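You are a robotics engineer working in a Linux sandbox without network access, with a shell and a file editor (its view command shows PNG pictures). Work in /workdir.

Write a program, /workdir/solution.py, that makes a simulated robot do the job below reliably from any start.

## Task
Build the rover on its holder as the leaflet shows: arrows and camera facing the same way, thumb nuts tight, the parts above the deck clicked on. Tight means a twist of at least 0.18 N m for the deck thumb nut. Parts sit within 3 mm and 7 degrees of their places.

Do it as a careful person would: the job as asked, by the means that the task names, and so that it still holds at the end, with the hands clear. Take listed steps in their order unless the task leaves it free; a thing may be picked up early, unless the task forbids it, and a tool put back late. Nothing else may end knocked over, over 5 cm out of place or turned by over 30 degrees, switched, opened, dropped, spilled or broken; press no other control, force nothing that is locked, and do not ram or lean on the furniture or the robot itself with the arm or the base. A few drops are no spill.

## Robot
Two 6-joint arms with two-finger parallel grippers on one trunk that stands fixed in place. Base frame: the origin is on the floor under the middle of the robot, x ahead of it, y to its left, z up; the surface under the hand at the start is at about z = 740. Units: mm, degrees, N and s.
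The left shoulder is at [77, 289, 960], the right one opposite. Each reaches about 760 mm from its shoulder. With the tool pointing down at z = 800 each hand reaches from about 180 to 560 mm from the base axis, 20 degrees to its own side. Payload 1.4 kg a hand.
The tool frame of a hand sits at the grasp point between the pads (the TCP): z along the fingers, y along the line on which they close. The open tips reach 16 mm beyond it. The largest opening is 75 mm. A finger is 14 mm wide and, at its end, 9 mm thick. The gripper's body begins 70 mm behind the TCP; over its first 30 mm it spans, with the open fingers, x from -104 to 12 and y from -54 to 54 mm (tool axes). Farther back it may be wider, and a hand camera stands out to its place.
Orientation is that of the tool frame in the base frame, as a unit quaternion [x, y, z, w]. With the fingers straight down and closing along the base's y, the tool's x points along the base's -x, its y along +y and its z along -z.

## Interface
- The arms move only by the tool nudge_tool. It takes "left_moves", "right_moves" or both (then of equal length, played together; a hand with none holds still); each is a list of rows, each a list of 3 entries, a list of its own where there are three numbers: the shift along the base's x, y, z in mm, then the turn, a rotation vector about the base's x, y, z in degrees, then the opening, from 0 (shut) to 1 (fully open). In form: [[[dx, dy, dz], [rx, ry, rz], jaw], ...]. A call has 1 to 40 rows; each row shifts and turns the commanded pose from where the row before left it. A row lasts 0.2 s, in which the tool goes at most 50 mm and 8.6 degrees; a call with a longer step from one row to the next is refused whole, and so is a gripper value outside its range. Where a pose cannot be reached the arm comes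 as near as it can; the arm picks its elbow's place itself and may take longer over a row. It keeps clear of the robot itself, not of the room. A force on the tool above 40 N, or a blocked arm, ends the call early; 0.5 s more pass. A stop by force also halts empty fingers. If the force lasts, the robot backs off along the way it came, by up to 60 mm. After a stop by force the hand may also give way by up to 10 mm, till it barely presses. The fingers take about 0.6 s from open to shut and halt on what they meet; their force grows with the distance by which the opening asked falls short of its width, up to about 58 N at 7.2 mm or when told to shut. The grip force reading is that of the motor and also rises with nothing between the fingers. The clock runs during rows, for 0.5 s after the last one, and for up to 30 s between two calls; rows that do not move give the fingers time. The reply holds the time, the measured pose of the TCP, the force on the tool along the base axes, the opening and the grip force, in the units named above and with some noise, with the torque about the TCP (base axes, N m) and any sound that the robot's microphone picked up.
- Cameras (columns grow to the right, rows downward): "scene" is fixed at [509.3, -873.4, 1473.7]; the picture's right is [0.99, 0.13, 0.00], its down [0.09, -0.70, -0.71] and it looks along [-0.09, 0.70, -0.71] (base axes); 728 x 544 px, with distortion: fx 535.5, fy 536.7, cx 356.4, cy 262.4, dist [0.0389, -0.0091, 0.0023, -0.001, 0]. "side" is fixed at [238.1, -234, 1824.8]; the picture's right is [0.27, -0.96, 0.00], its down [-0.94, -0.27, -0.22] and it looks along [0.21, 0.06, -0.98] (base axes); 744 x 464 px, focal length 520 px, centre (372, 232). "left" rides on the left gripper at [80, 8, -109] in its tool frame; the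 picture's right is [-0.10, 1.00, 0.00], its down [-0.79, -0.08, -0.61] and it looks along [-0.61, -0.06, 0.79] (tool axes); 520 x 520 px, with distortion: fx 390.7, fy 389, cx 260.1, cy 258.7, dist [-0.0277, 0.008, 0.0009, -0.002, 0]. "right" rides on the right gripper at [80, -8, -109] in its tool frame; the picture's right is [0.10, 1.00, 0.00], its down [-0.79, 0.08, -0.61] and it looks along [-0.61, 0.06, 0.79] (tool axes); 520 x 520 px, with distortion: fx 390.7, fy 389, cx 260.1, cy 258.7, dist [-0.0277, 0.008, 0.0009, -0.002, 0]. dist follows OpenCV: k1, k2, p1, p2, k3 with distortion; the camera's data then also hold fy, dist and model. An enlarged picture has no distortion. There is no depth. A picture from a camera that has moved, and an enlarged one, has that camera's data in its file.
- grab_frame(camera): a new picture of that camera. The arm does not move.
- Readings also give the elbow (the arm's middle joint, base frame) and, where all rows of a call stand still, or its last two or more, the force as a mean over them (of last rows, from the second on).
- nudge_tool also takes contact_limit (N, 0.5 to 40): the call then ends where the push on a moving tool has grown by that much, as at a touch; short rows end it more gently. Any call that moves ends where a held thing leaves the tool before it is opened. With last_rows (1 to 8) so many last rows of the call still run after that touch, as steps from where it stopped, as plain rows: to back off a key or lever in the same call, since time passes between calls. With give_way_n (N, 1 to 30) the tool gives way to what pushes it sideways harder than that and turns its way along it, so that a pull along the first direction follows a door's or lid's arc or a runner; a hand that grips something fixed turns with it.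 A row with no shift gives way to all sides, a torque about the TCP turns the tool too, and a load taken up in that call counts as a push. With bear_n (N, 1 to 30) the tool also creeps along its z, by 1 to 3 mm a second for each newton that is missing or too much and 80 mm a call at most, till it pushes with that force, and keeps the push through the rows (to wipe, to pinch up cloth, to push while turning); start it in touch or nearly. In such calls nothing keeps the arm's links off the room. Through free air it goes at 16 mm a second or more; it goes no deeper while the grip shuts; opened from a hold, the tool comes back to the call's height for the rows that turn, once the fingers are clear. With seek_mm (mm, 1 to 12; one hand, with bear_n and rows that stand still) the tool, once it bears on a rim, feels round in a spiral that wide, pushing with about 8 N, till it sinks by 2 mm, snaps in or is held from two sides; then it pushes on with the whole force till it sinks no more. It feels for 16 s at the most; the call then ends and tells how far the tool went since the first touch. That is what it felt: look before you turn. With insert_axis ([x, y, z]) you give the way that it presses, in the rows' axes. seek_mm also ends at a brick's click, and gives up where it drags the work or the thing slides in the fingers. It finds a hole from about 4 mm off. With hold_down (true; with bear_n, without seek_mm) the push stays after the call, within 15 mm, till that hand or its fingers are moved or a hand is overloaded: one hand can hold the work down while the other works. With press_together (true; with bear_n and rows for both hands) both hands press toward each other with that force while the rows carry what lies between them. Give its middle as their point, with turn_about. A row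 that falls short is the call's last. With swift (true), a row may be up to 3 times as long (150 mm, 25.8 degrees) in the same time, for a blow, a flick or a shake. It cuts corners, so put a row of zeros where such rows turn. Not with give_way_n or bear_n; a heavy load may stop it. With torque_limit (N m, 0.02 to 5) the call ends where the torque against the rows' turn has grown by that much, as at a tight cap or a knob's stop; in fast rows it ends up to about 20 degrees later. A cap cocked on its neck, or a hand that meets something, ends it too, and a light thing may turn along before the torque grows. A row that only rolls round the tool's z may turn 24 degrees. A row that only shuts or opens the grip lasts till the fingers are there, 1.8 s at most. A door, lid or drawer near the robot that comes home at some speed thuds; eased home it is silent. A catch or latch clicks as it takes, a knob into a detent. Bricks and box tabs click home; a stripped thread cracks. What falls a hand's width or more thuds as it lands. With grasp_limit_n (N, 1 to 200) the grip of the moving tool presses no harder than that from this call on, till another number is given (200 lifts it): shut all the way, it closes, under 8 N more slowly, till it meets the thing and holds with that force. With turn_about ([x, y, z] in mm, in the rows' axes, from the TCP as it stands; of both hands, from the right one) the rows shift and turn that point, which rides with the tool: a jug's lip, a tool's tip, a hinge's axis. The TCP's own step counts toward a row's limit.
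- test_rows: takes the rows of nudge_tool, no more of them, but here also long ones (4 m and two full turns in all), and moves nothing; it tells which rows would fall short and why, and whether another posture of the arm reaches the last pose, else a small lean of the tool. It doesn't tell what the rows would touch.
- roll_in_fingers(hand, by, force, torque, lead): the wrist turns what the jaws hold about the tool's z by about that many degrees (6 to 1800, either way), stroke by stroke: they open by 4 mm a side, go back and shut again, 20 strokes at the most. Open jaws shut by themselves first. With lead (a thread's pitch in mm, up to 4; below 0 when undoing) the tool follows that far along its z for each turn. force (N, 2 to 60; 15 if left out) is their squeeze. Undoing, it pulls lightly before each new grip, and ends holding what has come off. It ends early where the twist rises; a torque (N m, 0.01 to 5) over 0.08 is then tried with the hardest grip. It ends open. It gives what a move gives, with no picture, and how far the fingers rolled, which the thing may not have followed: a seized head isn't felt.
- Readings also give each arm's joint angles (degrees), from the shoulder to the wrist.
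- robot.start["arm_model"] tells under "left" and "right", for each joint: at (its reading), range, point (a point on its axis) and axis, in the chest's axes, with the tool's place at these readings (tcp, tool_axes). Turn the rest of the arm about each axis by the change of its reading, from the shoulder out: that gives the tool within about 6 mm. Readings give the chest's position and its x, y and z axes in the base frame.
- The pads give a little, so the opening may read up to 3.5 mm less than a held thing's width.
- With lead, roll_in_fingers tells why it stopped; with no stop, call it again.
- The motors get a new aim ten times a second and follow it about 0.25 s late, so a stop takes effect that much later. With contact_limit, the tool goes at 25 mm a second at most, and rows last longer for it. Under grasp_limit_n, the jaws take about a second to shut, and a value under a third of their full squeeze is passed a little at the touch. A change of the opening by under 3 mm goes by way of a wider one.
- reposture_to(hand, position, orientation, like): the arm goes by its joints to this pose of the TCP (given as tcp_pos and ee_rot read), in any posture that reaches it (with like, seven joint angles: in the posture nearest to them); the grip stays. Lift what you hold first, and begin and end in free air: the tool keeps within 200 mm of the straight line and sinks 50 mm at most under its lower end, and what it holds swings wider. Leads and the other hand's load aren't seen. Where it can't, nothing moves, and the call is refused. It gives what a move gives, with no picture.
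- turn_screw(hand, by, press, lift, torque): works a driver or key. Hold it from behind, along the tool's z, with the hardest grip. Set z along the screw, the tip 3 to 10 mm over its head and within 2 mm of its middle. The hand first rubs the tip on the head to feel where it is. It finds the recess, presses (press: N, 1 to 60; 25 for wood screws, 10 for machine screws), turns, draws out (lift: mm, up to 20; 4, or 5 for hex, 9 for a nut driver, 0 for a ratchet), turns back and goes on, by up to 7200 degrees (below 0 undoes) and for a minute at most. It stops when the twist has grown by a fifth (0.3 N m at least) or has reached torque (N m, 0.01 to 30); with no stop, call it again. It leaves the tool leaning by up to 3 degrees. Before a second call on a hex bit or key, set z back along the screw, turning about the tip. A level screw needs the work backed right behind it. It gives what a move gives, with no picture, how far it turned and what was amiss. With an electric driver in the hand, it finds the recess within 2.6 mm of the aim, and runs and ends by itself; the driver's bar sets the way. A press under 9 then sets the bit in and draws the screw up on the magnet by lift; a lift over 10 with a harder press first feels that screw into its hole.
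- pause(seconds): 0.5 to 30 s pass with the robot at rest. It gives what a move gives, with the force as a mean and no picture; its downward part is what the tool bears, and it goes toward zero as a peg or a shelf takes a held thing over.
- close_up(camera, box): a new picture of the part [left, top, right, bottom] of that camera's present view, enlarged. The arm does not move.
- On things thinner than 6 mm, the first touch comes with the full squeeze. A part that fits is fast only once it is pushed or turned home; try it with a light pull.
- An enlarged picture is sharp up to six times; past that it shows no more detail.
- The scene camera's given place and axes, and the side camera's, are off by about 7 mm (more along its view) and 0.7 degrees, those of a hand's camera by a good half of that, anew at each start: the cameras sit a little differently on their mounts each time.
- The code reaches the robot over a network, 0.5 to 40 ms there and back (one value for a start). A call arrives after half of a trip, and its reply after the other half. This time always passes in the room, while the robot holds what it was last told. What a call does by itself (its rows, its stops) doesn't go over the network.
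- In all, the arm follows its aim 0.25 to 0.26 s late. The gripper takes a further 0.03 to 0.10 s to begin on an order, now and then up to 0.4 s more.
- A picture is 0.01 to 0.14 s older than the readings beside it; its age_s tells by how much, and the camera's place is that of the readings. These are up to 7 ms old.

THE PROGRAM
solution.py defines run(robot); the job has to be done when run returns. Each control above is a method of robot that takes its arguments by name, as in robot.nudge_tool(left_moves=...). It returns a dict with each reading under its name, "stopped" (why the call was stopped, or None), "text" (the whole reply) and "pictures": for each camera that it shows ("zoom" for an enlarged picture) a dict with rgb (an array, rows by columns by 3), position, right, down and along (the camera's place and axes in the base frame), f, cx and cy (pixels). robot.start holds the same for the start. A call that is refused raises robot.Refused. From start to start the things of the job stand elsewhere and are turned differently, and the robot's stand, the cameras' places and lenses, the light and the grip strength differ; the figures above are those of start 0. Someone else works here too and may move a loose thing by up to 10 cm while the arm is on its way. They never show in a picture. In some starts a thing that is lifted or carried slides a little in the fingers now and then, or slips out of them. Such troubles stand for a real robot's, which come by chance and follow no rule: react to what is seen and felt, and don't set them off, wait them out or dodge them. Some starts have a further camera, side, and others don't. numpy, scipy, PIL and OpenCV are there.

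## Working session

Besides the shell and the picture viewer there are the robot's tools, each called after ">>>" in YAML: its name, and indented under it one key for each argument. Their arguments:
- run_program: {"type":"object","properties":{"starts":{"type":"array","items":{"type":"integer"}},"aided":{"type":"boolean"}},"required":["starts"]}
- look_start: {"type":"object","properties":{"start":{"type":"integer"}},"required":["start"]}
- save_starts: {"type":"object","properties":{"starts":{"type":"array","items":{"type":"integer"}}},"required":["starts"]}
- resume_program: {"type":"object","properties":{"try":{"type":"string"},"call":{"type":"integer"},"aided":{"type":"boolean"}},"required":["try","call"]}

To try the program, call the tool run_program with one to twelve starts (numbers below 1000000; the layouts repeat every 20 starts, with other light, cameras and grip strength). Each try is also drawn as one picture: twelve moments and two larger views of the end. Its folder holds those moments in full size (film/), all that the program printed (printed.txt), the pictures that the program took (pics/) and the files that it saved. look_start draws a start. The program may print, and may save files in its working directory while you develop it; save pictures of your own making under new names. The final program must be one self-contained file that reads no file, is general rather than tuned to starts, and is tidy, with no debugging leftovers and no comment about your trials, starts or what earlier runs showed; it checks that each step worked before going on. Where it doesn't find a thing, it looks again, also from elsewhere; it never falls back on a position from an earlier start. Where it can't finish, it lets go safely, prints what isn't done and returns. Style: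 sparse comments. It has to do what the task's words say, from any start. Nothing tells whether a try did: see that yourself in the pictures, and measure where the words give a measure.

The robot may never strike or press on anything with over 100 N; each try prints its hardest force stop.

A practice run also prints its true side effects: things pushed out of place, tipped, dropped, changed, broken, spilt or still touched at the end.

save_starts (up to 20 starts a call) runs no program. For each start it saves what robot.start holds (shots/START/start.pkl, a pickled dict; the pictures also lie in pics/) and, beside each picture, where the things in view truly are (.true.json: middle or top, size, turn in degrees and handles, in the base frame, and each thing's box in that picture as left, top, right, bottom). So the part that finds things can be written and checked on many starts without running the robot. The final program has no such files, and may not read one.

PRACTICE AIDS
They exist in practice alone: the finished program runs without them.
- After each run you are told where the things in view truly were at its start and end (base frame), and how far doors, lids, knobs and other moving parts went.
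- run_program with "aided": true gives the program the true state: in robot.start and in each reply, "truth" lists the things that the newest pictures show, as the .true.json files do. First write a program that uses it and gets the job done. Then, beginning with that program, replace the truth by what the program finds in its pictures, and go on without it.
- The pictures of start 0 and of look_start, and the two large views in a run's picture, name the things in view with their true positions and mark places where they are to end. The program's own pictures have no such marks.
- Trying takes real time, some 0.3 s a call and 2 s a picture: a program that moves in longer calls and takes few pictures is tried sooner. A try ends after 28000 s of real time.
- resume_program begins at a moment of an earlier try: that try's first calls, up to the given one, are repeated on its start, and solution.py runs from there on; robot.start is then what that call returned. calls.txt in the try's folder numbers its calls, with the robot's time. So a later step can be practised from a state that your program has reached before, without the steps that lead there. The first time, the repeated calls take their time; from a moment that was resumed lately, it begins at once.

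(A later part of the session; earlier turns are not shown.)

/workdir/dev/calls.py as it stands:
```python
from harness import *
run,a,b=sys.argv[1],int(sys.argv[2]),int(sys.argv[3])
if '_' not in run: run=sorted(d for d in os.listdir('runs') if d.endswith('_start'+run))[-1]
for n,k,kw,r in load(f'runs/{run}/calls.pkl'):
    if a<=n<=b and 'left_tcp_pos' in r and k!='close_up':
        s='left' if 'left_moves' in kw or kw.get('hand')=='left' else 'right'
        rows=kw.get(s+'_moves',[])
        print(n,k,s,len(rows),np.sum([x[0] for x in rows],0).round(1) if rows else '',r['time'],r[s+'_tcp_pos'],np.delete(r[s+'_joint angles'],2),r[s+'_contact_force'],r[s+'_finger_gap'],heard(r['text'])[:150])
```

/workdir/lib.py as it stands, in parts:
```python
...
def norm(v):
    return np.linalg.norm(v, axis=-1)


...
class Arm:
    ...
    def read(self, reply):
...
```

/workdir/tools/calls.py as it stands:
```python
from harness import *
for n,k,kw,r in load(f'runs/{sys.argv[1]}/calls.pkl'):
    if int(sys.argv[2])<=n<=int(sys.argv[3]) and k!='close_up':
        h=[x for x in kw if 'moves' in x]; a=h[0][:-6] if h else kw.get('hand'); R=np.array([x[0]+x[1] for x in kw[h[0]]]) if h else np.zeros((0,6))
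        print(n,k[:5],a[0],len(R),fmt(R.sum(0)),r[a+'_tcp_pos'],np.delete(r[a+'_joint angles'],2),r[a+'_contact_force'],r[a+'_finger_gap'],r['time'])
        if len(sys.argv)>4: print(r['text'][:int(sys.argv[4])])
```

```bash
cd /workdir; awk '$1>=330 && $1<=481' runs/039_start186/say.txt | cut -c1-130 | grep -v refit | head -120; grep -n "STUD\|SPACER\|NUT" src/2*.py | cut -c1-220
```

```text
330 == spacer [372.2 112.1 758.5] right seat 1 0.21 0.74 0.00 607.90 False
334 at grasp [0.7 -1.0 16.3 -0.0 0.2 0.1] 0.95 1.00 -0.74
336 at grasp [0.8 -1.3 -0.8 -0.1 0.1 -0.0] 0.87 1.00 -0.77
338 closed -1.90
343 slid 0.70 [0.1 0.0 -0.5 0.0 0.6 0.0]
343 hold [-1.8 0.3 2.2 0.1 1.8 0.0] 0.82 0.94 0.84
343 base [-2.4 0.2 2.1 -0.1 0.2 -0.1] 0.55 0.31
344    at [1.1 -0.5 46.6 -0.2 -0.1 -0.3]
344 gauge 6.44 [0.1 -0.5 -0.9]
345    at [-0.5 0.1 66.7 -0.1 -0.3 -0.3]
346    at [0.5 -1.4 46.8 -0.1 -0.1 -0.3]
347    at [0.7 0.4 45.2 -0.5 -0.1 0.5]
348    rub [0.1 0.4 46.6] [-0.9 0.0 45.2]
349    rub [-0.2 -0.7 45.5] [1.4 0.0 45.2]
350    rub [-0.3 0.7 46.1] [-1.9 0.0 45.2]
351    rub [0.6 -0.2 45.5] [2.4 0.0 45.2]
352    at [1.8 0.5 45.4 -0.7 0.0 -0.1]
354 pull 7.43
357    at [1.5 0.1 75.1 -0.1 0.0 -0.1]
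358 hold [-2.0 0.3 2.4 0.1 1.7 -0.0] 0.88 0.93 0.84
358 base [-0.3 1.0 3.9 -0.1 0.0 -0.5] 0.64 0.29
359    at [1.0 -1.0 44.5 -0.2 -0.0 0.1]
359 gauge 8.49 [0.1 -0.5 -0.9]
360    at [3.3 -1.1 69.1 -0.4 -0.1 0.1]
361    at [1.6 -1.1 45.1 -0.3 -0.1 -0.4]
362    at [1.0 -0.9 43.1 -0.4 0.1 0.3]
363    rub [0.3 -0.2 44.1] [-0.9 0.0 43.1]
364    rub [0.1 -1.3 43.0] [1.4 0.0 43.1]
365    rub [0.3 -0.0 44.1] [-1.9 0.0 43.1]
366    rub [0.8 -1.5 43.3] [2.4 0.0 43.1]
367    at [1.6 0.1 43.3 -0.8 -0.5 0.0]
369 pull 5.87
372 pull 5.94
375    at [1.4 0.4 75.0 -0.0 -0.0 0.0]
376 hold [-2.1 0.3 2.5 0.1 1.5 -0.0] 0.88 0.94 0.84
376 base [-0.9 1.3 3.9 -0.0 0.1 -0.6] 0.60 0.29
377    at [0.9 -2.6 44.6 -0.1 -0.2 -0.2]
377 gauge 8.36 [0.0 -0.5 -0.9]
378    at [2.2 -1.4 67.0 0.1 0.1 0.1]
379    at [0.1 -1.0 44.5 0.3 -0.1 0.0]
380    at [1.3 -0.5 43.4 -0.2 -0.1 -0.2]
381    rub [0.3 -0.1 43.9] [-0.9 0.0 43.4]
382    rub [0.5 -0.9 43.6] [1.4 0.0 43.4]
383    rub [-0.2 0.3 44.1] [-1.9 0.0 43.4]
384    rub [0.8 -0.4 43.0] [2.4 0.0 43.4]
385    at [2.3 -0.0 43.5 -0.8 -0.4 -0.1]
387 pull 5.42
390 pull 7.76
393    at [3.0 -0.5 76.7 -0.3 0.2 -0.2]
396 hold [-2.1 0.3 2.5 0.1 1.5 -0.0] 0.85 0.94 0.84
396 base [-2.3 -0.2 2.3 -0.1 0.0 -0.3] 0.58 0.30
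397    at [-0.6 -0.2 45.9 -0.1 -0.2 -0.1]
397 gauge 7.10 [0.0 -0.5 -0.9]
398    at [-0.7 -1.7 66.7 0.1 -0.0 -0.1]
399    at [0.7 -2.3 45.8 -0.2 0.0 -0.0]
400    at [0.0 0.5 44.7 -0.5 -0.0 -0.1]
401    rub [-0.5 -0.1 45.7] [-0.9 0.0 44.7]
402    rub [-0.7 -0.5 45.2] [1.4 0.0 44.7]
403    rub [-0.6 0.9 46.1] [-1.9 0.0 44.7]
404    rub [-0.7 -0.7 45.2] [2.4 0.0 44.7]
405    at [0.3 1.1 44.8 -0.4 -0.3 0.0]
407 pull 7.52
410    at [0.3 0.7 75.5 0.1 0.1 0.1]
411 hold [-2.1 0.3 2.6 0.1 1.5 -0.0] 0.86 0.93 0.84
411 base [-0.0 1.0 3.7 -0.1 0.1 -0.5] 0.62 0.30
412    at [-0.2 -1.2 44.7 -0.0 0.2 -0.3]
412 gauge 8.28 [0.0 -0.5 -0.9]
413    at [-1.3 1.0 66.8 0.1 -0.0 0.2]
414    at [0.3 0.6 46.7 -0.1 0.1 0.1]
415    at [0.4 -0.7 43.4 -0.1 0.0 0.2]
416    rub [0.2 -0.7 44.3] [-0.9 0.0 43.4]
417    rub [-0.2 -2.4 43.6] [1.4 0.0 43.4]
418    rub [-2.3 -0.0 45.0] [-1.9 0.0 43.4]
419    rub [-1.2 0.7 43.4] [2.4 0.0 43.4]
420    rub [-3.3 1.0 44.5] [-2.9 0.0 43.4]
421    rub [0.4 0.1 43.0] [3.4 0.0 43.4]
422    rub [-6.3 -0.9 45.0] [-3.9 0.0 43.4]
423    rub [0.4 2.5 36.7] [4.4 0.0 43.4]
424    at [-0.6 3.5 31.8 -0.4 -0.4 0.1]
425    at [-0.1 3.1 1.5 -0.2 -0.3 0.3]
427 hold [-1.6 0.2 2.0 0.2 1.8 -0.0] 0.82 0.88 0.71
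427 base [-2.3 -0.4 0.7 -0.4 0.3 0.2] 0.65 0.25
427 seated [7.9 1.1 -3.1 0.7 -1.1 -0.5]
429 pull 6.22
432 pull 7.79
435 pull 7.96
438 pull 9.66
441 pull 6.54
444 pull 8.23
447 pull 7.40
450 pull 8.93
453    at [-0.3 -1.1 75.9 -0.0 -0.1 -0.2]
456 hold [-2.0 0.3 2.5 0.1 1.4 0.0] 0.97 1.00 0.83
457    at [0.4 2.3 -3.6 0.1 0.2 0.3]
460 == spacer [576.4 -301.7 760.0] right seat 1 0.21 0.00 0.00 818.00 False
462 base [0.7 -4.2 2.4 -0.0 -0.5 -0.3] 0.86 0.17
464 base [0.5 0.5 -1.9 0.0 -0.2 -0.2] 0.87 0.10
464 at grasp [0.3 1.9 19.6 -0.2 0.5 0.3] 0.89 1.00 -1.35
466 at grasp [-1.5 1.1 -0.5 -0.1 -0.1 0.3] 0.91 0.99 -0.86
468 closed -1.30
471 hold [-1.6 0.1 -1.1 0.0 -0.0 0.0] 0.83 0.99 0.89
471 base [-1.6 1.2 2.6 0.1 0.2 -0.0] 0.58 0.32
472    at [2.6 1.1 49.2 -0.1 0.6 0.2]
472 gauge 3.76 [0.4 -0.3 -0.9]
473    at [2.4 1.2 71.9 -0.2 0.5 0.0]
474    at [0.4 0.0 45.6 0.0 0.2 0.2]
475    at [-0.0 -0.5 30.2 0.0 0.1 -0.1]
476    at [1.2 -0.2 -0.4 -0.1 0.3 -0.1]
478 hold [-1.2 0.1 -1.4 -0.1 -0.2 -0.0] 0.90 0.78 0.40
478 base [-3.3 1.6 -0.0 0.1 0.4 -0.1] 0.58 0.27
478 seated [-1.5 0.3 -2.1 -0.1 0.2 -0.1]
481 == spacer [407.3 232.1 759.3] left seat None 0.49 1.34 0.00 852.20 False
src/25_parts.py:7:STUDS = [spin(2, way)[:, 0] * 87 for way in (270, 30, 150)]
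src/25_parts.py:8:STUD_TOP = 53.3
src/25_parts.py:101:               [lathe([(3, 0), (3, STUD_TOP - 3), (2.2, STUD_TOP)], 'steel', at[:2], n=16) for at in STUDS] +
src/25_parts.py:103:DECK = Kind('deck', plate('white', 40, PLATE) + [Mark(ring(3.5, 0, at[:2]), 'any') for at in STUDS] +
src/25_parts.py:111:SPACER = Kind('spacer', [lathe([(8, 0), (8, 40)], 'yellow'), Mark(ring(3.55, 40), 'any'), Mark(ring(3.55, 0), 'any', -UP)],
src/25_parts.py:113:NUT = Kind('thumb nut', [lathe([(13.6, 3.1), (13.6, 13.65), (12.85, 14.4)], 'black', edges='outline'),
src/25_parts.py:130:KIT = {BATTERY: 1, DRIVE: 3, SPACER: 3, NUT: 3, BUTTON: 1, BOARD: 1, MAST: 1, CAMERA: 1}
src/25_parts.py:139:    SPACER: [((0, 0, 29), Y_AXIS, 16, 0), ((0, 0, 20), Y_AXIS, 16, 0.15), ((0, 0, 35), Y_AXIS, 16, 0.5)],
src/25_parts.py:141:    NUT: [((0, 0, 10.5), Y_AXIS, 27.5, 0), ((0, 0, 4.5), Y_AXIS, 27.5, 0.6)],
```

```bash
cd /workdir; python3 tools/digest.py 039_start183 039_start192 039_start197 039_start180 039_start191 039_start187 | cut -c1-200
```

```text
##### 039_start183
????
71 t164 battery r s0 c0.4 2/0:gg C-1 hvrrrrrrvh!
97 t210 drive r s0 c1.0 20/0:ggg C-1 hvh!
117 t238 drive r s1 c2.0 11/30:ggg
127 t251 drive r sN c2.1 26/26:gg C-1 hv
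143 t277 drive r s2 c0.5 12/8:gg C-1 hvrrvh!
164 t309 drive l s1 c3.3 37/22:gg C0 hvh!
183 t340 spacer r s0 c0.2 1/0:gg C-2 hvvvrrrrvrrrrrrrrvhvvvvrrrrvp7vhhvvvvrrrrrrrrp7vhvvvvrrrrvp6vhvvvvrrrrrrrrvvh!p8p8p8p8p7p8p7p7vhv
315 t562 spacer r s0 c0.2 0/0:ggg C-2 hvvvrrrvvh!
341 t607 spacer r s1 c0.2 2/0:gg C-2 hvvvvrrrrrrrrvp8p7p8vhvvvvrrrrvp7p9vhvvvvrrrrrrvp7p7p7p7vhvvvvrrrrvp7p8vhvvvvrrrrvp8vhv
461 t800 spacer r s1 c0.2 0/0:gg C-2 hvvvrrrvvh!
485 t843 spacer l sN c3.8 47/45:ggggg
501 t867 spacer l sN c5.5 49/52:ggg C-2 hv
519 t895 spacer r s2 c0.2 0/0:ggg C-2 hvvvrrrvvh! I
552 t961 deck r s0 c0.3 1/0:gg C-1 <stopped in row 8 (right hand> LOST ?
570 t994 deck r s0 c0.3 0/0:gg<stopped in row 1 (right hand> C-1 hvvh!
591 t1027 nut r s0 c0.4 0/0:gg C-1 hvvvp2ooooooooTttt
661 t1255 nut r s1 c0.5 1/0:gggg C-2 hvvvrrrrrp1oooooooooTtttt
747 t1509 nut l sN c1.1 0/0:gg C-2 hv
764 t1540 nut r s2 c0.4 0/0:gg C-2 hvvvp0oooooooooTttt
840 t1777 button r sN c9.8 57/58:gggg<stopped in row 1 (right hand> C-2 hv
860 t1817 button r s0 c0.4 0/0:gg C-1 hvvvvvvvvvvvvvv*h!
892 t1870 board r s0 c0.7 7/8:ggg C-2 hvvv*h!
915 t1905 mast r s0 c0.5 15/15:ggg C-1 hvvvv*h!
939 t1948 camera r s0 c2.1 31/30:
944 t1958 camera l sN c0.4 0/0: LOST 
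948 t1968 camera r s0 c2.8 30/30:ggg C1 hvvvrrrr*h! I
##### 039_start192
61 t146 drag board r:
70 t164 aside board r:gg C-2 hv
86 t196 battery r s0 c1.7 23/22:ggg C-1 hvh!
105 t226 drive l s1 c1.8 22/22:ggggg C-1 <stopped in row 9 (left hand)> LOST ?
127 t257 drive l s1 c1.1 19/15: LOST ?
131 t274 drive l s1 c1.5 3/22:gg<stopped in row 1 (left hand)> C-1 hvh!
149 t304 drive l sN c2.4 27/27:gg C-1 hv
164 t326 drive r s2 c1.0 19/0:gg C-1 hvh!
184 t364 drive l sN c3.9 29/11:ggg C-0 hv
204 t398 drive r s0 c1.4 27/8:gg C-0 hvh!
223 t432 spacer r s0 c0.5 1/0:ggggg
236 t451 spacer r s0 c0.9 1/0:g
243 t471 spacer r s0 c1.0 15/15:ggg C-1 hvvvvvrrrrvh!
272 t521 spacer l sN c1.1 8/8:gggg C-2 hv
294 t554 spacer r s1 c0.4 0/0:ggg C-1 hvvvvrrrrvp7vhvvvvrrrrrrrrvp8p10vhvvvvrrrrrrvp10p9vhvvvvrrrrvp8vhvvvvrrrrrrvp12p11vhv
410 t759 spacer r s1 c0.2 0/0:gg C-2 hvvvrrvvh!
434 t800 spacer l sN c3.0 39/38:gg C-2 hv
451 t831 spacer r s2 c0.6 8/8:gg C-2 hvvvvvh! I
480 t888 deck r s0 c0.3 1/0:gg C-1 hvrvh!
501 t922 nut r s0 c0.4 0/0:gggg C-2 hvvvrrrp1oooooooooTttttttttttttt
594 t1180 nut r s1 c0.4 0/0:gg C-2 hvvvp0oooooooooTtttttttttttt
678 t1446 nut l sN c2.5 0/0:gg C-2 hv
695 t1474 nut r s2 c1.8 15/15:gg C-2 hvvvrrp-0oooooooooooTtttttTtt
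791 t1747 button r s0 c0.5 0/0:gg C-1 hhvvvvvvvvvv*h!
823 t1806 board r s0 c0.7 8/8:ggg C-1 hvv*vh!
846 t1845 mast r s0 c0.0 1/0:gg C-1 hvvvrrrrr*vh!
873 t1891 camera r sN c6.1 53/52:ggg
883 t1910 camera r sN c6.5 59/60:ggggg C-2 hv
905 t1946 camera r s0 c0.2 8/8:gg C-1 hvvvrr*h! I
##### 039_start197
59 t112 aside nut r:g
67 t151 aside nut r:gg C-2 hv
82 t178 battery r s0 c1.3 23/22:ggg C-1 hvh!
102 t216 drive l s1 c2.0 20/0:gg C0 hvh!
122 t253 drive l sN c2.5 3/3:gg C-0 hv
138 t278 drive r s2 c0.8 12/8:gg
148 t298 drive r s2 c1.4 12/8:gg C-1 hvh!
165 t324 drive l sN c6.7 33/57: LOST ?
172 t339 drive r s0 c5.2 46/26:gggg C-1 hvh!
195 t380 spacer r s0 c0.2 1/0:ggg C-2 hvvvvvh!
219 t419 spacer r s1 c0.6 8/8:gg C-2 hvvvrrvvh!
243 t464 spacer l sN c0.7 1/0:gg C-2 hv
261 t499 spacer r s2 c0.5 8/8:gggg C-2 hvvvrrrrvvh! I
299 t568 deck r s0 c0.3 1/0:gg C-1 hvvh!
320 t604 nut r s0 c0.4 0/0:ggg C-1 hvvvrrp0oooooooooTtttt
400 t848 nut r s1 c0.4 1/0:gg C-2 hvvvp0oooooooooTtttttt
477 t1097 nut l sN c6.2 45/45:gg C-2 hv
494 t1131 nut r s2 c1.6 15/15:gg C-1 hvvvrp-0oooooooTttttoTttttoTttttoTttttttttt
598 t1428 button r s0 c1.2 15/15:gggg C-1 hvvvvvvvvvvvvvvvv*h!
636 t1490 board r s0 c1.4 23/22:ggg C-2 hvvvrrrrr*h!
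664 t1534 mast r s0 c0.0 0/0:gg C-1 hvvvrrrrrv*h!
691 t1580 camera r sN c3.3 45/45:gggg<stopped in row 1 (right hand> C-1 hv
712 t1617 camera r s0 c0.1 8/8:ggg C-1 hvvvrr*h! I
##### 039_start180
?
64 t147 aside board r:gggg C-2 hv
83 t178 battery r s0 c0.8 15/15:ggg C-1 hvh!
103 t210 drive l s1 c0.7 4/15:gg C-1 hvh!
123 t243 drive r s0 c1.8 35/15:gggg C-1 hvrrrrrrrh!
153 t292 drive l sN c8.2 55/56:gg C-0 hv
171 t328 drive r s2 c0.9 3/22:ggggg
187 t354 drive r s2 c1.4 5/15:gggg C-1 hvh!
209 t384 spacer r s0 c0.2 1/0:gg C-1 hvvvvvh!
230 t422 spacer l sN c0.5 0/0:gg C-2 hv
248 t458 spacer r s1 c0.2 0/0:ggg C-1 hvvvvvh!
273 t500 spacer l sN c0.8 0/0:gg C-1 hv
291 t530 spacer r s2 c0.6 8/8:gg C-2 hvvvrrrrrrvvh! I
325 t590 deck r s0 c0.3 0/0:ggg C-1 hvvh!
347 t624 nut r s0 c1.0 8/8:gggg C-1 hvvvp1ooooooooTttttt
423 t856 nut r s1 c2.1 22/22:gg C-2 hvvvp2oooooooTttttoTttttoTttttoTtttttttt
523 t1155 nut l s2 c4.6 30/30: LOST ?
529 t1169 nut l sN c6.9 45/45:ggg C-2 hhv
548 t1200 nut r s2 c1.8 15/15:gg C-2 hvvvrp-1ooooooooTttttoTttttoTtttttttttt
648 t1489 button r s0 c0.8 7/8:ggg<stopped in row 1 (right hand> C-1 hvvvvvvvvvvvvvvvvv*h!
687 t1554 board r s0 c0.4 0/0:gg C-2 hvvvrrrrr*rh!
714 t1605 mast r s0 c0.4 8/8:gg C-1 hvvvrrv*h!
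738 t1651 camera r sN c1.1 22/22:ggg C-1 hv
756 t1685 camera r s0 c0.2 8/8:ggg C-1 hvvvrrrrvrrrrvvhvvvrrrrrrr*h! I
##### 039_start191
???
68 t164 drag board r:
77 t180 battery l sN c0.9 0/0:ggg<stopped in row 1 (left hand)> C-1 hv
97 t211 battery r s0 c0.4 0/0:gg C-1 hvrrvh!
119 t249 drive l s1 c1.7 19/0:gg C0 hvrrrrrrh!
145 t298 drive l sN c2.4 3/3:gg C-0 hv
161 t327 drive r s2 c0.6 4/15:gg C-1 hvrrh!
182 t365 drive l sN c3.9 34/34:gggg<stopped in row 1 (left hand)> C-1 hv
205 t399 drive r s0 c1.8 34/15:ggg C-1 hvh!
226 t433 spacer r s0 c0.2 0/0:ggg C-1 hvvvvvh!
250 t479 spacer r s1 c0.8 8/8:gg C-2 hvvvvvh!
272 t515 spacer l sN c1.4 1/0:gg C-2 hv
289 t546 spacer r s2 c1.1 8/8:gg C-2 hvvvrrrrrrvrvvh! I
325 t612 deck r s0 c0.3 1/0:gg C-1 hvrvh!
346 t646 nut r s0 c0.4 0/0:ggg C-2 hvvvp-0oooooooooTttttttttt
429 t890 nut l sN c1.3 1/0:gg C-2 hv
446 t919 nut r s1 c0.7 8/8:ggg C-2 hvvvrrrrrrp-0oooooooooTttttt
533 t1173 nut l sN c3.6 1/0:ggg C-2 hv
552 t1205 nut r s2 c2.9 22/22:ggg C-2 hvvvp0oooooooooooTttttooooToTtttt
671 t1506 button r sN c2.5 30/30:
675 t1516 button r sN c3.7 36/38:gg C-1 hv
690 t1538 button r s0 c0.4 0/0:gg C-1 hvvvvvv*vh!
715 t1584 board r s0 c1.6 15/15:ggg C-2 hhvvvrrrrvrrrrrv*h!
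751 t1642 mast r sN c4.1 53/52:gg C-1 hv
767 t1668 mast r s0 c0.1 8/8:gg C-1 hvvvrrv*h!
791 t1717 camera r sN c3.8 44/45:
794 t1726 camera r s0 c3.8 44/45:ggg<stopped in row 1 (right hand> C-1 hvvvrv*h! I
##### 039_start187
???
66 t144 aside camera r:ggg C1 hv
85 t178 battery r s0 c0.5 2/0:gg C-1 hhv
103 t210 battery r s0 c0.5 0/0:gg C-1 hvh!
120 t236 drive l s1 c1.4 3/22:ggg C-1 hvh!
142 t272 drive l sN c5.5 26/26:ggg C-1 hv
160 t301 drive r s2 c1.1 4/15:gg C-1 hvh!
182 t342 drag drive l:
191 t360 drive l sN c7.4 41/42:gg C0 hv
207 t386 drive l sN c1.9 3/3:gg C-1 hv
222 t413 drive r s0 c1.4 27/8:ggg C-1 <stopped in row 6 (right hand> LOST ?
239 t441 drive r s0 c1.6 27/8:ggg<stopped in row 1 (right hand><stopped (right hand): the he> C-1 hvh!
259 t474 spacer l s0 c1.2 13/15:gg C-2 hvvvvvh!
282 t514 spacer r s1 c1.8 24/22:gggg C-2 hhvvvvvrrvh!
315 t570 spacer l sN c0.8 1/0:ggg C-2 hv
335 t607 spacer r s2 c0.5 8/8:ggg C-2 hvvvrrrrrrvvh! I
371 t670 deck r s0 c0.3 1/0:ggg C-1 hvvh!
393 t709 nut r s0 c2.0 15/15:gggg C-1 hvvvrrrp1ooooooooTtttttttt
476 t968 nut l sN c1.2 0/0:ggg C-2 hv
495 t1000 nut r s1 c0.4 0/0:gg C-2 hvvvp1oooooooTttttoTttttoTttttTtttt
590 t1271 nut r s2 c3.1 22/22:ggg C-2 hvvvrrrrp-0oooooooooooTttttt
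684 t1551 button r sN c2.6 30/30:ggggg
697 t1569 button r sN c3.0 36/38:gggg<stopped in row 1 (right hand> C-1 hv
717 t1598 button r s0 c0.4 0/0:gg C-1 hvvvvvvvvvvv*h!
745 t1648 board r s0 c0.7 0/0:
750 t1658 board r s0 c1.0 8/8:ggg C-2 hvvvrrrrvrrrrvvhvv*vh!
788 t1727 mast r s0 c0.2 7/8:ggg C-1 hvvvv*h!
812 t1774 camera r s0 c0.1 7/8:gg C-1 hvvvrrrr*h! I
```

```bash
cd /workdir; cat tools/zs.py; ls runs/039_start186/views | sort -n | awk -F. '$1>330 && $1<482' | tr '\n' ' '; S=400 ./py tools/zs.py 186:343:0 186:358:0 186:427:0 186:456:0 186:471:0 186:478:0
```

```text
# zs.py run:n[:k] ... zoomed overlays of the k-th item (default all) around the first item
from harness import *
from dv import mont
def crop(run,n,k=None,px=390,plain=False):
    v,items=getview(run,n); its=[i for _,i in items if i]; its=its if k is None else [its[k]]
    if its:
        sh,T=its[0]; c=v.project(apply(T,sh.centre)); h=np.clip(1.25*sh.radius*v.scale(apply(T,sh.centre)),40,260)
    else: c=np.array([260,260.]); h=260
    s=px/(2*h); M=np.array([[s,0,px/2-s*c[0]],[0,s,px/2-s*c[1]]]); im=cv2.warpAffine(v.rgb,M,(px,px),flags=cv2.INTER_CUBIC)
    im=(255*(im/255)**.75).astype('u1')
    for sh,T in [] if plain else its:
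        for p in edge_points(v,sh,T,500)[1]*s+M[:,2]: cv2.circle(im,tuple(p.round().astype(int).tolist()),1,(255,0,255),-1 if px>450 else 0) if 0 else im.__setitem__((int(np.clip(round(p[1]),0,px-1)),int(np.clip(round(p[0]),0,px-1))),(255,0,255))
    return im
if __name__=='__main__':
    ims=[];lab=[];px=int(os.environ.get('S',390))
    for a in sys.argv[1:]:
        w=a.split(':'); run=w[0] if '_' in w[0] else sorted(d for d in os.listdir('runs') if d.endswith('_start'+w[0]))[-1]
        ims.append(crop(run,w[1],int(w[2]) if len(w)>2 and w[2]!='p' else None,px,w[-1]=='p')); lab.append(a)
    mont(ims,'v/a.png',min(len(ims),1600//px),labels=lab)
332.pkl 334.pkl 336.pkl 343.pkl 358.pkl 376.pkl 396.pkl 411.pkl 427.pkl 456.pkl 462.pkl 464.pkl 466.pkl 471.pkl 478.pkl 
```

```bash
cd /workdir; cat dev/full.py; ./py dev/full.py 186:343 186:427 186:471 186:478
```

```text
from harness import *
from dv import mont
ims=[];lab=[]
for a in sys.argv[1:]:
    s,n=a.split(':'); run=s if '_' in s else sorted(d for d in os.listdir('runs') if d.endswith('_start'+s))[-1]
    v,items=getview(run,n); im=v.rgb.copy()
    for _,it in items:
        if it:
            for p in edge_points(v,it[0],it[1],400)[1]: im[int(np.clip(p[1],0,im.shape[0]-1)),int(np.clip(p[0],0,im.shape[1]-1))]=(255,0,255)
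    ims.append(cv2.resize(im,(390,390),interpolation=cv2.INTER_AREA)); lab.append(a)
mont(ims,'v/a.png',min(4,len(ims)),labels=lab)
```

View /workdir/v/a.png

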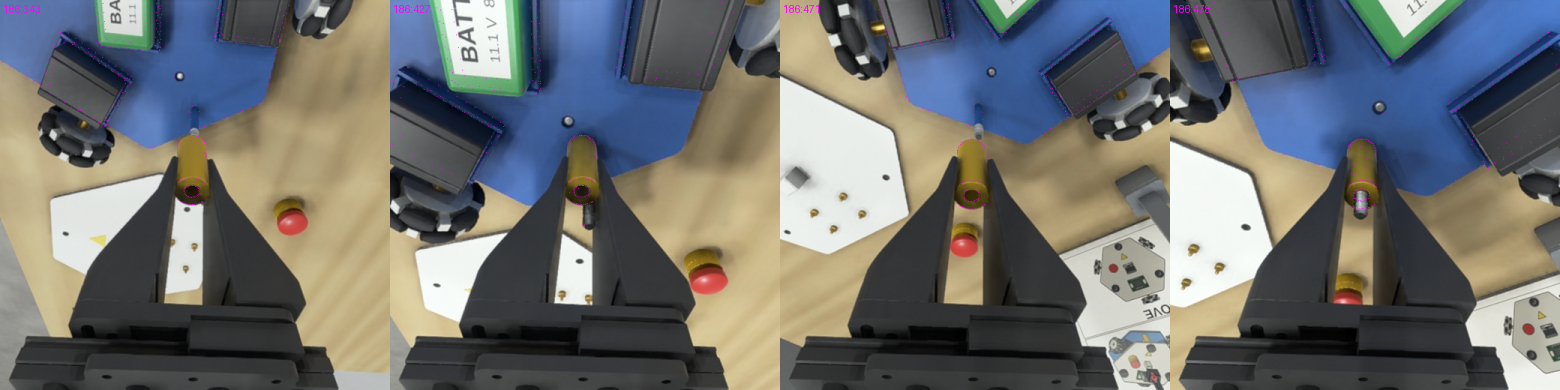

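```bash
cd /workdir; cat > dev/gauges.py <<'E'
import sys,re,glob,os,collections
import numpy as np
D=collections.defaultdict(list)
for run in sorted(glob.glob('/workdir/runs/03[89]_start*')+glob.glob('/workdir/runs/04*_start*')):
    L=open(run+'/say.txt').read().split('\n'); kind=None; slid=False
    for i,l in enumerate(L):
        w=l.replace('[',' ').replace(']',' ').split()
        if len(w)>2 and w[1]=='==': kind=w[3] if w[2] in('thumb','wheel','stop','driver') else w[2]; slid=False; first=True
        if len(w)>2 and w[1]=='slid': slid=True
        if len(w)>2 and w[1]=='hold': hold=list(map(float,w[2:9]))
        if len(w)>2 and w[1]=='base': base=list(map(float,w[2:9]))
        if len(w)>2 and w[1]=='gauge' and first:
            first=False; rubs=0
            for m in L[i+1:]:
                if ' rub ' in m: rubs+=1
                if ' hold ' in m or '==' in m: break
            D[kind].append((run.split('start')[1],float(w[2]),base[2],hold[0],hold[2],hold[6],slid,rubs))
for k,v in D.items():
    if len(sys.argv)>1 and k not in sys.argv[1:]: continue
    a=np.array([x[1:] for x in v],float); print(k,len(v),'mean',a.mean(0).round(1),'sd',a.std(0).round(1))
    if len(sys.argv)>1:
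        for x in v: print('  ',*x)
E
./py dev/gauges.py; ./py dev/gauges.py spacer
```

```text
spacer 40 mean [ 3.2  1.3 -0.8 -0.1  0.9  0.2  2.3] sd [2.  0.8 1.4 2.2 0.1 0.4 2.8]
nut 34 mean [ 0.9  2.2  0.1 -0.8  0.9  0.   1.5] sd [0.9 0.6 1.3 1.6 0.  0.2 2. ]
button 9 mean [ 0.8  2.   0.6 -1.5  0.9  0.   0. ] sd [0.4 0.3 0.7 1.  0.  0.  0. ]
board 9 mean [ 2.3  2.4 -0.3 -1.3  0.7  0.   4.9] sd [0.4 0.8 1.3 1.7 0.  0.  3.6]
mast 9 mean [ 1.9  2.5  1.1 -1.1  0.7  0.   3. ] sd [1.4 0.5 2.2 1.3 0.1 0.  2. ]
camera 9 mean [-1.1  1.   1.1 -1.9  0.7  0.2  2.7] sd [1.2 0.7 1.2 2.8 0.  0.4 2.4]
spacer 40 mean [ 3.2  1.3 -0.8 -0.1  0.9  0.2  2.3] sd [2.  0.8 1.4 2.2 0.1 0.4 2.8]
   163 2.98 0.5 0.5 1.0 0.8 False 0
   163 4.91 2.2 -2.3 -1.2 0.84 False 0
   163 3.34 2.0 0.0 -2.4 0.75 False 4
   166 2.43 0.7 0.2 -0.4 0.86 False 0
   166 6.82 3.1 -0.7 0.8 0.76 False 4
   166 3.01 1.1 -0.4 -1.2 0.95 False 0
   170 1.18 1.1 0.4 0.8 0.91 False 0
   170 3.31 3.3 -1.3 0.9 0.98 False 0
   170 1.36 0.2 -0.5 -2.6 0.8 False 5
   172 4.39 3.1 -0.2 0.8 0.97 False 3
   172 1.45 1.1 -1.1 -2.4 0.81 False 2
   172 0.77 1.5 -1.3 -1.8 0.85 False 0
   177 1.52 1.0 -1.8 -1.3 0.73 False 0
   177 5.38 1.9 -3.1 3.8 0.78 True 0
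   177 -0.15 -1.4 -0.0 -2.0 0.88 False 4
   180 2.02 1.4 -1.2 -0.3 0.89 False 0
   180 3.52 1.6 -1.4 -0.3 0.77 False 0
   180 1.51 0.5 -0.4 0.9 0.91 False 6
   183 5.84 0.6 -4.7 1.7 0.88 True 12
   183 2.6 0.9 -0.9 1.1 0.85 False 3
   183 8.75 1.7 -4.2 4.1 0.89 True 8
   183 3.35 1.4 -1.2 -1.9 0.83 False 3
   183 3.03 1.0 -0.6 2.7 0.72 False 3
   186 2.71 0.6 0.4 0.6 0.75 False 0
   186 6.44 2.1 -1.8 2.2 0.82 True 4
   186 3.76 2.6 -1.6 -1.1 0.83 False 0
   186 2.43 1.7 0.1 -1.1 0.84 False 1
   187 -1.15 1.4 2.1 -4.0 0.9 False 0
   187 3.32 1.5 -0.8 0.2 0.85 False 2
   187 3.32 0.5 -0.0 2.5 0.82 False 6
   191 0.8 0.4 0.8 1.1 0.9 False 0
   191 2.98 1.1 0.5 -4.4 0.91 False 0
   191 3.02 1.1 -0.0 -2.8 1.0 False 7
   192 4.81 1.6 -3.4 2.3 0.96 True 4
   192 7.14 1.6 -2.9 4.8 0.88 True 4
   192 4.96 1.4 0.4 -0.8 0.94 False 2
   192 3.99 1.3 -0.2 -3.8 0.91 False 0
   197 1.51 0.9 1.0 1.7 0.9 False 0
   197 1.84 1.6 -0.9 -1.8 0.97 False 2
   197 2.17 1.5 -0.6 -1.6 0.97 False 4
```

```bash
cd /workdir; cat > dev/bias.py <<'E'
import sys,re,glob,os,collections
import numpy as np
np.set_printoptions(suppress=True,precision=1,linewidth=170)
D=collections.defaultdict(list)
for run in sorted(sum([glob.glob(f'/workdir/runs/{r}_start*') for r in os.environ.get('R','038 039').split()],[])):
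    L=open(run+'/say.txt').read().split('\n'); kind=None
    W=[l.replace('[',' ').replace(']',' ').split()+['','',''] for l in L]
    for i,w in enumerate(W):
        if w[1]=='==': kind=w[3] if w[2] in('thumb','wheel','stop','driver') else w[2]
        if w[1]=='gauge' and abs(float(w[2]))<6:
            s=np.array(list(map(float,w[3:5]))); s/=np.linalg.norm(s); seq=[]
            for m in W[i+2:]:
                if m[1] in('at','rub'): seq.append((m[1],np.array(list(map(float,m[2:5])))))
                elif m[1] in('nudge_tool',): continue
                else: break
            j=i+2+len(seq); ok=any(x[1] in('seated','started') for x in W[j:j+5])
            if not ok or not seq: continue
            f=lambda p:np.array([p[:2]@s,np.cross(np.r_[s,0],np.r_[p[:2],0])[2],p[2]])
            D[kind].append((run.split('start')[1],float(w[2]),f(seq[0][1]),f(seq[-1][1]),sum(k=='rub' for k,_ in seq)))
for k,v in D.items():
    a=np.array([x[3] for x in v]); b=np.array([x[2] for x in v]); print(k,len(v),'final',a.mean(0),a.std(0),'first',b.mean(0),b.std(0))
    if k in sys.argv[1:]:
        for x in v: print('  ',*x)
E
./py dev/bias.py board camera mast
```

```text
spacer 35 final [0.2 0.  0.2] [0.8 0.8 0.8] first [ 0.2  0.6 49. ] [1.8 1.3 3.2]
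nut 35 final [ 0.4 -0.4  7. ] [1.  0.9 0.6] first [ 0.2 -0.6  7.8] [1.1 1.1 1. ]
button 3 final [-0.3  0.4  3. ] [1.  1.1 2.4] first [-0.7 -0.2  9.3] [1.2 0.5 0.3]
board 9 final [-0.   0.4  1.6] [0.9 0.8 0.5] first [0.7 0.4 3.3] [0.8 0.3 2.3]
   163 2.59 [-0.1  0.2  2.4] [-0.1  0.2  2.4] 0
   170 1.4 [-0.1  0.2  1.9] [-0.1  0.2  1.9] 0
   172 1.63 [1.3 0.6 1.3] [1.3 0.6 1.3] 0
   180 2.38 [1.6 0.8 6.5] [ 0.7 -0.5  0.7] 6
   183 2.46 [-0.1  0.6  2. ] [-0.1  0.6  2. ] 0
   187 2.27 [0.9 0.5 1.3] [0.9 0.5 1.3] 0
   191 1.74 [1.6 0.4 6.8] [-0.7  2.2  1.9] 9
   192 2.33 [-0.5 -0.3  1.3] [-0.5 -0.3  1.3] 0
   197 2.26 [1.3 0.3 6.1] [-1.7 -0.4  2. ] 5
mast 9 final [-0.7 -0.6  2. ] [0.4 0.9 0.5] first [ 1.7  0.2 21.4] [1.2 1.1 2.3]
   163 3.18 [ 2.5 -1.6 22.8] [-0.5 -0.9  2.2] 3
   170 2.55 [ 3.7  1.5 22.5] [ 0.2 -1.2  2.1] 5
   172 2.01 [ 1.8 -1.2 22.5] [-1.3 -1.5  1.3] 5
   180 1.38 [ 2.9  0.7 22.5] [-0.4  1.3  1.7] 2
   183 -1.66 [ 0.1 -0.2 16.1] [-0.3 -0.1  2.8] 0
   187 2.25 [ 0.   0.1 18.7] [-0.8 -0.3  2. ] 0
   191 1.86 [ 1.   0.  22.7] [-1.  -0.3  2.3] 2
   192 3.0 [ 1.9  0.6 22.4] [-1.1 -1.7  0.9] 5
   197 2.24 [ 1.   2.2 22.8] [-0.9 -1.1  2.4] 5
camera 9 final [0.2 0.2 0.7] [1.1 0.9 1.1] first [-0.2  1.1  6.5] [1.2 1.2 3.3]
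   163 -1.49 [-0.4  0.9  1.9] [-0.4  0.9  1.9] 0
   170 -0.04 [-1.1  0.6 -0.7] [-1.1  0.6 -0.7] 0
   172 -0.9 [0.5 3.  8.7] [0.2 0.5 0.4] 3
   180 -1.83 [-1.7  0.9  7.9] [ 2.3 -0.8  0.4] 7
   183 -1.77 [ 0.  -1.4  9.2] [-1.   1.7  2.6] 4
   187 -3.87 [-0.5  2.5  8.9] [ 1.  -0.4  1.7] 4
   191 -1.14 [2.7 0.8 6.8] [ 1.1  0.9 -0.7] 1
   192 0.16 [-0.2  1.8  8.5] [-0.7 -0.6  0.5] 2
   197 -0.17 [-0.9  0.6  7.3] [ 0.2 -1.   0. ] 2
```

```bash
cd /workdir; awk '$1>=545 && $1<=598' runs/039_start197/say.txt | cut -c1-110 | grep -v TEXT; echo; awk '$1>=620 && $1<=671' runs/039_start191/say.txt | cut -c1-110 | grep -v TEXT
```

```text
545 regrip -1.20 1110 [-1.1 1.2 2.1]
546 stroke [10.0 -32.0 2.0]
551 regrip -1.80 1332 [-0.5 1.6 2.7]
554 tighten 54.43 0.78 [-10.0 2.0 6.0] 25.80
555 tighten 57.51 0.73 [22.0 -22.0 8.0] 25.80
556 tighten 60.57 0.71 [-20.0 24.0 6.0] 25.80
557 tighten 63.32 1.01 [-33.0 29.0 6.0] 25.80
558 stroke [9.0 -42.0 5.0]
562 regrip -1.70 1554 [-1.2 1.2 2.8]
565 tighten 63.36 0.97 [-8.0 -9.0 8.0] 25.70
566 tighten 66.63 0.75 [-3.0 0.0 5.0] 25.70
567 tighten 69.50 0.95 [13.0 -2.0 4.0] 25.70
568 tighten 72.69 0.84 [-18.0 18.0 11.0] 25.70
569 stroke [-5.0 6.0 2.0]
573 regrip -1.30 1776 [-0.6 0.5 3.7]
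576 tighten 63.52 0.81 [5.0 -9.0 8.0] 26.20
577 tighten 66.59 0.80 [-8.0 7.0 6.0] 26.20
578 tighten 69.60 0.85 [25.0 -15.0 6.0] 26.20
579 tighten 72.45 1.08 [-26.0 21.0 4.0] 26.20
580 stroke [18.0 -42.0 8.0]
584 regrip -1.40 1998 [-1.1 0.7 3.3]
587 tighten -77.69 1.15 [-6.0 10.0 13.0] 26.10
588 tighten -74.91 1.47 [11.0 -12.0 16.0] 26.10
589 tighten -71.86 1.54 [9.0 -16.0 21.0] 26.10
590 tighten -68.63 1.41 [-9.0 33.0 19.0] 26.10
591 tighten -66.05 1.92 [10.0 -35.0 28.0] 26.10
592 tighten -62.92 1.89 [7.0 2.0 23.0] 26.10
593 tighten -60.11 2.16 [5.0 -27.0 30.0] 26.10
594 tighten -57.44 2.57 [-2.0 25.0 27.0] 26.10
595 tighten -54.68 2.88 [1.0 -25.0 41.0] 26.10
598 == stop button [504.0 -585.9 754.9] right seat 0 1.20 14.84 15.00 1427.70 False

620 regrip -1.70 1104 [-0.7 0.8 1.5]
621 stroke [26.0 -25.0 3.0]
625 regrip -1.40 1242 [-1.2 0.6 0.7]
626 stroke [36.0 -33.0 4.0]
630 regrip -2.00 1380 [-0.4 1.3 2.4]
633 tighten 48.88 0.61 [20.0 -15.0 3.0] 25.50
634 tighten 52.12 0.50 [22.0 -15.0 5.0] 25.50
635 tighten 54.90 0.87 [-7.0 25.0 10.0] 25.50
636 tighten 58.04 0.91 [-8.0 32.0 9.0] 25.50
637 stroke [17.0 3.0 0.0]
641 regrip -1.50 1518 [-0.7 1.7 1.6]
642 stroke [25.0 -16.0 6.0]
646 regrip -1.70 1656 [-0.2 2.0 1.3]
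647 stroke [33.0 -33.0 5.0]
651 regrip -1.60 1794 [-0.1 1.1 2.0]
652 stroke [37.0 -33.0 4.0]
656 regrip -1.90 1932 [-0.4 1.0 2.0]
658 stroke [-1.0 14.0 -3.0]
662 regrip -1.50 2070 [-0.6 1.3 2.5]
665 tighten -38.98 1.77 [-1.0 14.0 27.0] 26.00
666 tighten -36.80 2.44 [6.0 -11.0 30.0] 26.00
667 tighten -33.53 2.24 [2.0 -7.0 34.0] 26.00
668 tighten -30.60 2.36 [-2.0 6.0 41.0] 26.00
671 == stop button [626.3 -216.2 754.2] right seat None 2.45 29.78 30.00 1506.20 False
```

```bash
cd /workdir; ls runs/039_start187 | grep -v '^ck' ; head -c 1500 runs/039_start187/calls.txt; ls runs/039_start187/pics | wc -l; ls runs/039_start187/pics | head; du -sh runs/039_start187/*/; cat runs/039_start187/pics/$(ls runs/039_start187/pics | grep json | sed -n 8p)
```

```text
calls.pkl
calls.txt
film
film.png
pics
printed.txt
say.txt
solution.py
views
1 0.8 s reposture_to
2 2.6 s nudge_tool
3 3.3 s reposture_to
4 6.9 s nudge_tool
5 10.1 s nudge_tool
6 10.1 s close_up
7 12.9 s nudge_tool
8 12.9 s close_up
9 15.7 s nudge_tool
10 15.7 s close_up
11 19.0 s nudge_tool
12 19.0 s close_up
13 22.0 s nudge_tool
14 22.1 s close_up
15 25.1 s nudge_tool
16 25.1 s close_up
17 28.1 s nudge_tool
18 28.8 s reposture_to
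19 31.8 s nudge_tool
20 31.8 s close_up
21 34.8 s nudge_tool
22 34.9 s close_up
23 38.1 s nudge_tool
24 38.1 s close_up
25 41.5 s nudge_tool
26 41.5 s close_up
27 44.5 s nudge_tool
28 44.5 s close_up
29 47.5 s nudge_tool
30 47.5 s close_up
31 50.5 s nudge_tool
32 50.6 s close_up
33 58.7 s nudge_tool
34 58.8 s close_up
35 62.9 s nudge_tool
36 62.9 s close_up
37 64.3 s reposture_to
38 68.7 s nudge_tool
39 68.8 s close_up
40 72.7 s nudge_tool
41 72.8 s close_up
42 79.2 s nudge_tool
43 79.3 s close_up
44 83.5 s nudge_tool
45 83.5 s close_up
46 89.8 s nudge_tool
47 90.5 s reposture_to
48 95.5 s nudge_tool
49 95.5 s close_up
50 99.2 s nudge_tool
51 99.2 s close_up
52 102.7 s nudge_tool
53 102.8 s close_up
54 107.2 s nudge_tool
55 107.3 s close_up
56 110.8 s nudge_tool
57 110.8 s close_up
58 114.9 s nudge_tool
59 115.0 s close_up
60 134.5 s nudge_tool
61 134.5 s close_up
62 135.6 s reposture_to
63 140.4 s nudge_tool
64 140.4 s close_up
65 144.2 s nudge_tool
66 144.2 s close_up
67 150.4 s nudge_tool
68 151.1 s reposture_to
69 156.2 s nudge_tool
70 156.2 s close_up
71 159.5 s nudge_tool
72 159.5 s close_up
73 161.8 s nudge_tool
74 1354
000_left.json
000_left.png
000_right.json
000_right.png
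000_scene.json
000_scene.png
000_side.json
000_side.png
007_zoom.json
007_zoom.png
3.0M	runs/039_start187/film/
54M	runs/039_start187/pics/
119M	runs/039_start187/views/
{"position": [237.5, 100.9, 1135.7], "right": [0.8198, 0.5719, 0.0283], "down": [0.2886, -0.4554, 0.8422], "along": [0.4945, -0.6823, -0.5385], "f": 380.6, "cx": 258.5, "cy": 259.3, "age_s": 0.045}
```

```bash
cd /workdir; awk '$1>=96 && $1<=140' runs/039_start186/say.txt | cut -c1-130; ./py dev/calls.py 186 100 127 | cut -c1-160; ./py dev/full.py 186:103 186:108 186:110 186:115 2>&1 | tail -1; ls runs/039_start186/views | sort -n | awk -F. '$1>96 && $1<140' | tr '\n' ' '; grep -n "FINGER\b\|BODY\b" src/2*.py | cut -c1-250
```

```text
98 == aside driver board [609.6 -169.5 749.2] right 3.37 [384.0 -616.0 740.0] 206.10
102 base [4.4 -1.0 0.8 -0.1 -0.1 0.1] 0.48 0.07
102 refit driver board [-6.9 -6.0 2.9 -0.5 0.3 -0.4] 0.76 0.89 1.00
102 refit mast [11.0 0.3 3.1 0.4 0.4 1.9] 0.84 0.86 0.49
104 base [-0.8 0.6 2.4 -0.2 0.0 -0.2] 0.42 0.07
104 at grasp [4.3 -0.1 14.0 -0.4 -0.6 0.5] 0.76 0.91 2.88
105 held off [13.2 1.1 7.4]
106 == aside driver board [614.3 -169.8 752.2] right 3.86 [384.0 -616.0 740.0] 226.30
108 base [1.9 -0.4 0.4 0.0 0.0 -0.1] 0.44 0.04
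108 refit driver board [-1.7 -0.9 -0.2 0.0 0.1 0.6] 0.81 0.91 1.00
108 refit mast [-3.1 -1.4 -0.1 0.2 0.1 -1.3] 0.85 0.89 0.65
110 base [-0.1 -0.6 1.1 -0.4 0.0 -0.1] 0.43 0.08
110 at grasp [-1.3 2.9 6.3 -1.0 -0.1 0.2] 0.73 0.92 2.76
112 at grasp [8.7 -9.0 8.3 1.8 2.2 -0.7] 0.73 0.91 2.51
113 == aside driver board [616.6 -168.1 752.2] right 4.58 [384.0 -616.0 740.0] 236.60
115 base [1.9 2.3 2.9 -0.1 0.3 0.6] 0.44 0.12
115 refit driver board [3.0 -2.2 -0.6 -0.1 -0.1 -0.3] 0.70 0.88 1.00
115 refit mast [-1.1 4.8 0.8 -1.6 -0.4 -1.0] 0.90 0.94 0.85
117 base [3.8 -0.9 2.0 0.1 0.2 0.2] 0.62 0.11
117 at grasp [1.8 -4.6 14.4 0.3 -0.4 -0.1] 0.30 0.61 -0.54
118 == drag driver board [615.7 -164.5 751.6] right [8.9 60.2 60.5 42.8 90.3 98.7] [-20.7 -77.3 0.0] 247.20
121 base [2.6 -2.3 1.4 -0.1 0.2 -0.1] 0.56 0.21
121 refit driver board [1.8 6.9 -2.0 0.1 -0.1 -0.0] 0.86 0.87 1.00
121 refit mast [-5.5 -2.5 -2.4 1.6 -0.3 0.2] 0.80 0.97 1.00
123 base [-1.3 -1.0 -1.3 -0.1 -0.2 -0.5] 0.60 0.13
123 refit driver board [0.3 -1.2 0.8 0.0 -0.1 -0.0] 0.83 0.89 0.88
125 pressed [1.2 0.7 2.1]
126 dragged [-0.4 -85.5 2.5] [-0.0 -80.0 0.0]
128 base [0.9 -0.5 1.9 -0.3 0.2 -0.3] 0.78 0.08
128 refit driver board [2.4 1.6 -1.6 -0.0 0.1 -1.3] 0.85 0.87 1.00
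128 == aside driver board [607.2 -252.8 748.7] right 2.01 [384.0 -616.0 740.0] 268.40
130 base [-0.0 -0.0 -0.0 0.0 -0.0 0.0] 0.00 0.00
130 refit driver board [-5.9 -2.4 2.3 -0.3 0.2 0.1] 0.78 0.85 1.00
132 base [-0.3 0.1 -0.1 -0.0 -0.0 -0.0] 0.01 0.02
132 at grasp [3.0 2.0 16.2 -0.1 -0.4 -0.1] 0.76 0.83 2.30
134 at grasp [-2.2 1.6 -2.1 -0.2 -0.3 -0.3] 0.68 0.85 2.02
136 at grasp [-1.6 1.4 -2.6 -0.4 -0.4 0.3] 0.68 0.84 2.29
138 closed -1.30
100 reposture_to right 0  214.4 [269.3, -447.1, 977.9] [-30.    4.6 100.4  75.1  90.2 -29.9] [1.2, 0.1, -0.9] 44.6 
101 nudge_tool right 19 [ 337.5  278.4 -157.9] 218.8 [604.3, -170.9, 831.2] [ 12.9  65.7  37.3  59.7 100.2  52. ] [-6.1, -0.9, -1.3] 47.4 
103 nudge_tool right 9 [ -3.6   0.2 -47.5] 221.6 [599.6, -168.9, 786.6] [ 15.1  64.8  49.5  48.1 106.8  52.9] [-2.6, -1.0, 0.1] 37.6 
105 nudge_tool right 8 [ -4.7  -4.3 -17.9] 223.9 [612.6, -169.6, 780.0] [ 15.   64.6  52.2  41.9 107.8  52.9] [0.5, -0.7, 4.5] 37.6 
106 nudge_tool right 9 [26.5  5.9 88.7] 226.3 [620.4, -167.8, 835.9] [ 15.   61.8  45.4  49.7 107.9  53. ] [3.9, 1.7, -0.3] 37.6 
107 nudge_tool right 8 [-16.9  -0.1  -6.2] 228.7 [603.5, -169.9, 840.1] [ 14.9  61.3  44.4  55.2 106.8  53.4] [-3.5, -1.5, -0.6] 47.5 
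109 nudge_tool right 10 [ -6.3  -3.  -64.8] 231.5 [598.8, -169.5, 778.4] [ 14.3  68.   44.5  51.8 104.1  52.5] [-2.2, -0.7, 1.3] 37.5 
111 nudge_tool right 10 [ -0.4   1.3 -18. ] 234.2 [613.3, -165.5, 783.7] [ 14.4  68.   44.1  48.7 104.3  52.5] [3.0, 2.1, 7.8] 37.5 
113 nudge_tool right 9 [15.9  3.6 58.2] 236.6 [615.9, -165.0, 823.1] [ 14.4  67.1  36.9  56.3 104.3  52.5] [-6.1, -1.8, -0.5] 37.5 
114 nudge_tool right 19 [ -2.3 -15.6  34.7] 241.7 [605.8, -180.2, 834.0] [ 11.2  62.3  43.7  53.3  76.9 -37.7] [4.8, 0.3, -0.7] 46.4 
116 nudge_tool right 9 [-10.9   2.9 -72.8] 244.8 [602.0, -177.8, 788.1] [ 11.6  63.8  51.2  44.6  77.3 -37.1] [-2.5, -1.0, 1.0] 36.3 
118 nudge_tool right 8 [ 9.2  2.  75.5] 247.2 [607.9, -177.6, 839.0] [ 11.5  61.2  44.9  52.   77.3 -37.1] [2.4, 0.5, -0.8] 36.3 
119 reposture_to right 0  249.5 [607.9, -177.6, 839.2] [ 11.5  61.2  44.9  52.   77.3 -37.1] [2.7, 0.4, -0.6] 36.3 
120 nudge_tool right 25 [ 4.5  1.7 -0.8] 255.1 [608.3, -170.1, 837.4] [ 9.  55.3 58.6 49.1 90.3 98.8] [3.5, 1.3, -1.0] 0.1 
122 nudge_tool right 10 [ -3.6  -5.5 -61. ] 259.5 [605.1, -176.5, 795.5] [ 8.4 57.  65.2 40.8 90.2 98.7] [-5.1, -0.3, -0.2] 0.1 
124 nudge_tool right 8 [ -9.5  -2.2 -27.8] 261.9 [606.5, -177.2, 785.3] [ 8.1 58.4 65.1 39.6 89.7 98.3] [1.2, -0.3, 6.3] 0.1 
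126 nudge_tool right 18 [ -5.8 -91.3  15.4] 266.1 [603.4, -266.1, 785.3] [-1.5 56.3 68.9 38.2 88.5 89.2] [1.0, 1.1, 2.5] 0.1 
127 nudge_tool right 9 [11.9  7.4 80.7] 268.4 [601.0, -265.1, 836.4] [-1.5 51.2 66.3 45.5 88.3 89.3] [0.0, 0.4, -1.5] 0.1 
FileNotFoundError: [Errno 2] No such file or directory: '/workdir/runs/039_start186/views/103.pkl'
102.pkl 104.pkl 108.pkl 110.pkl 112.pkl 115.pkl 117.pkl 121.pkl 123.pkl 125.pkl 128.pkl 130.pkl 132.pkl 134.pkl 136.pkl src/25_parts.py:68:FINGER = Shape([Solid([[x, y, z] for z, back, thickness in ((16, -7, 9), (-58.5, -78, 27)) for x in (back, 7) for y in (0, thickness)],
src/25_parts.py:70:BODY = Shape([block(58, 54, -100, -58, 'black', (-46, 0)), lathe([(38, -100), (38, -205)], 'black', (-44, 0), n=8),
```

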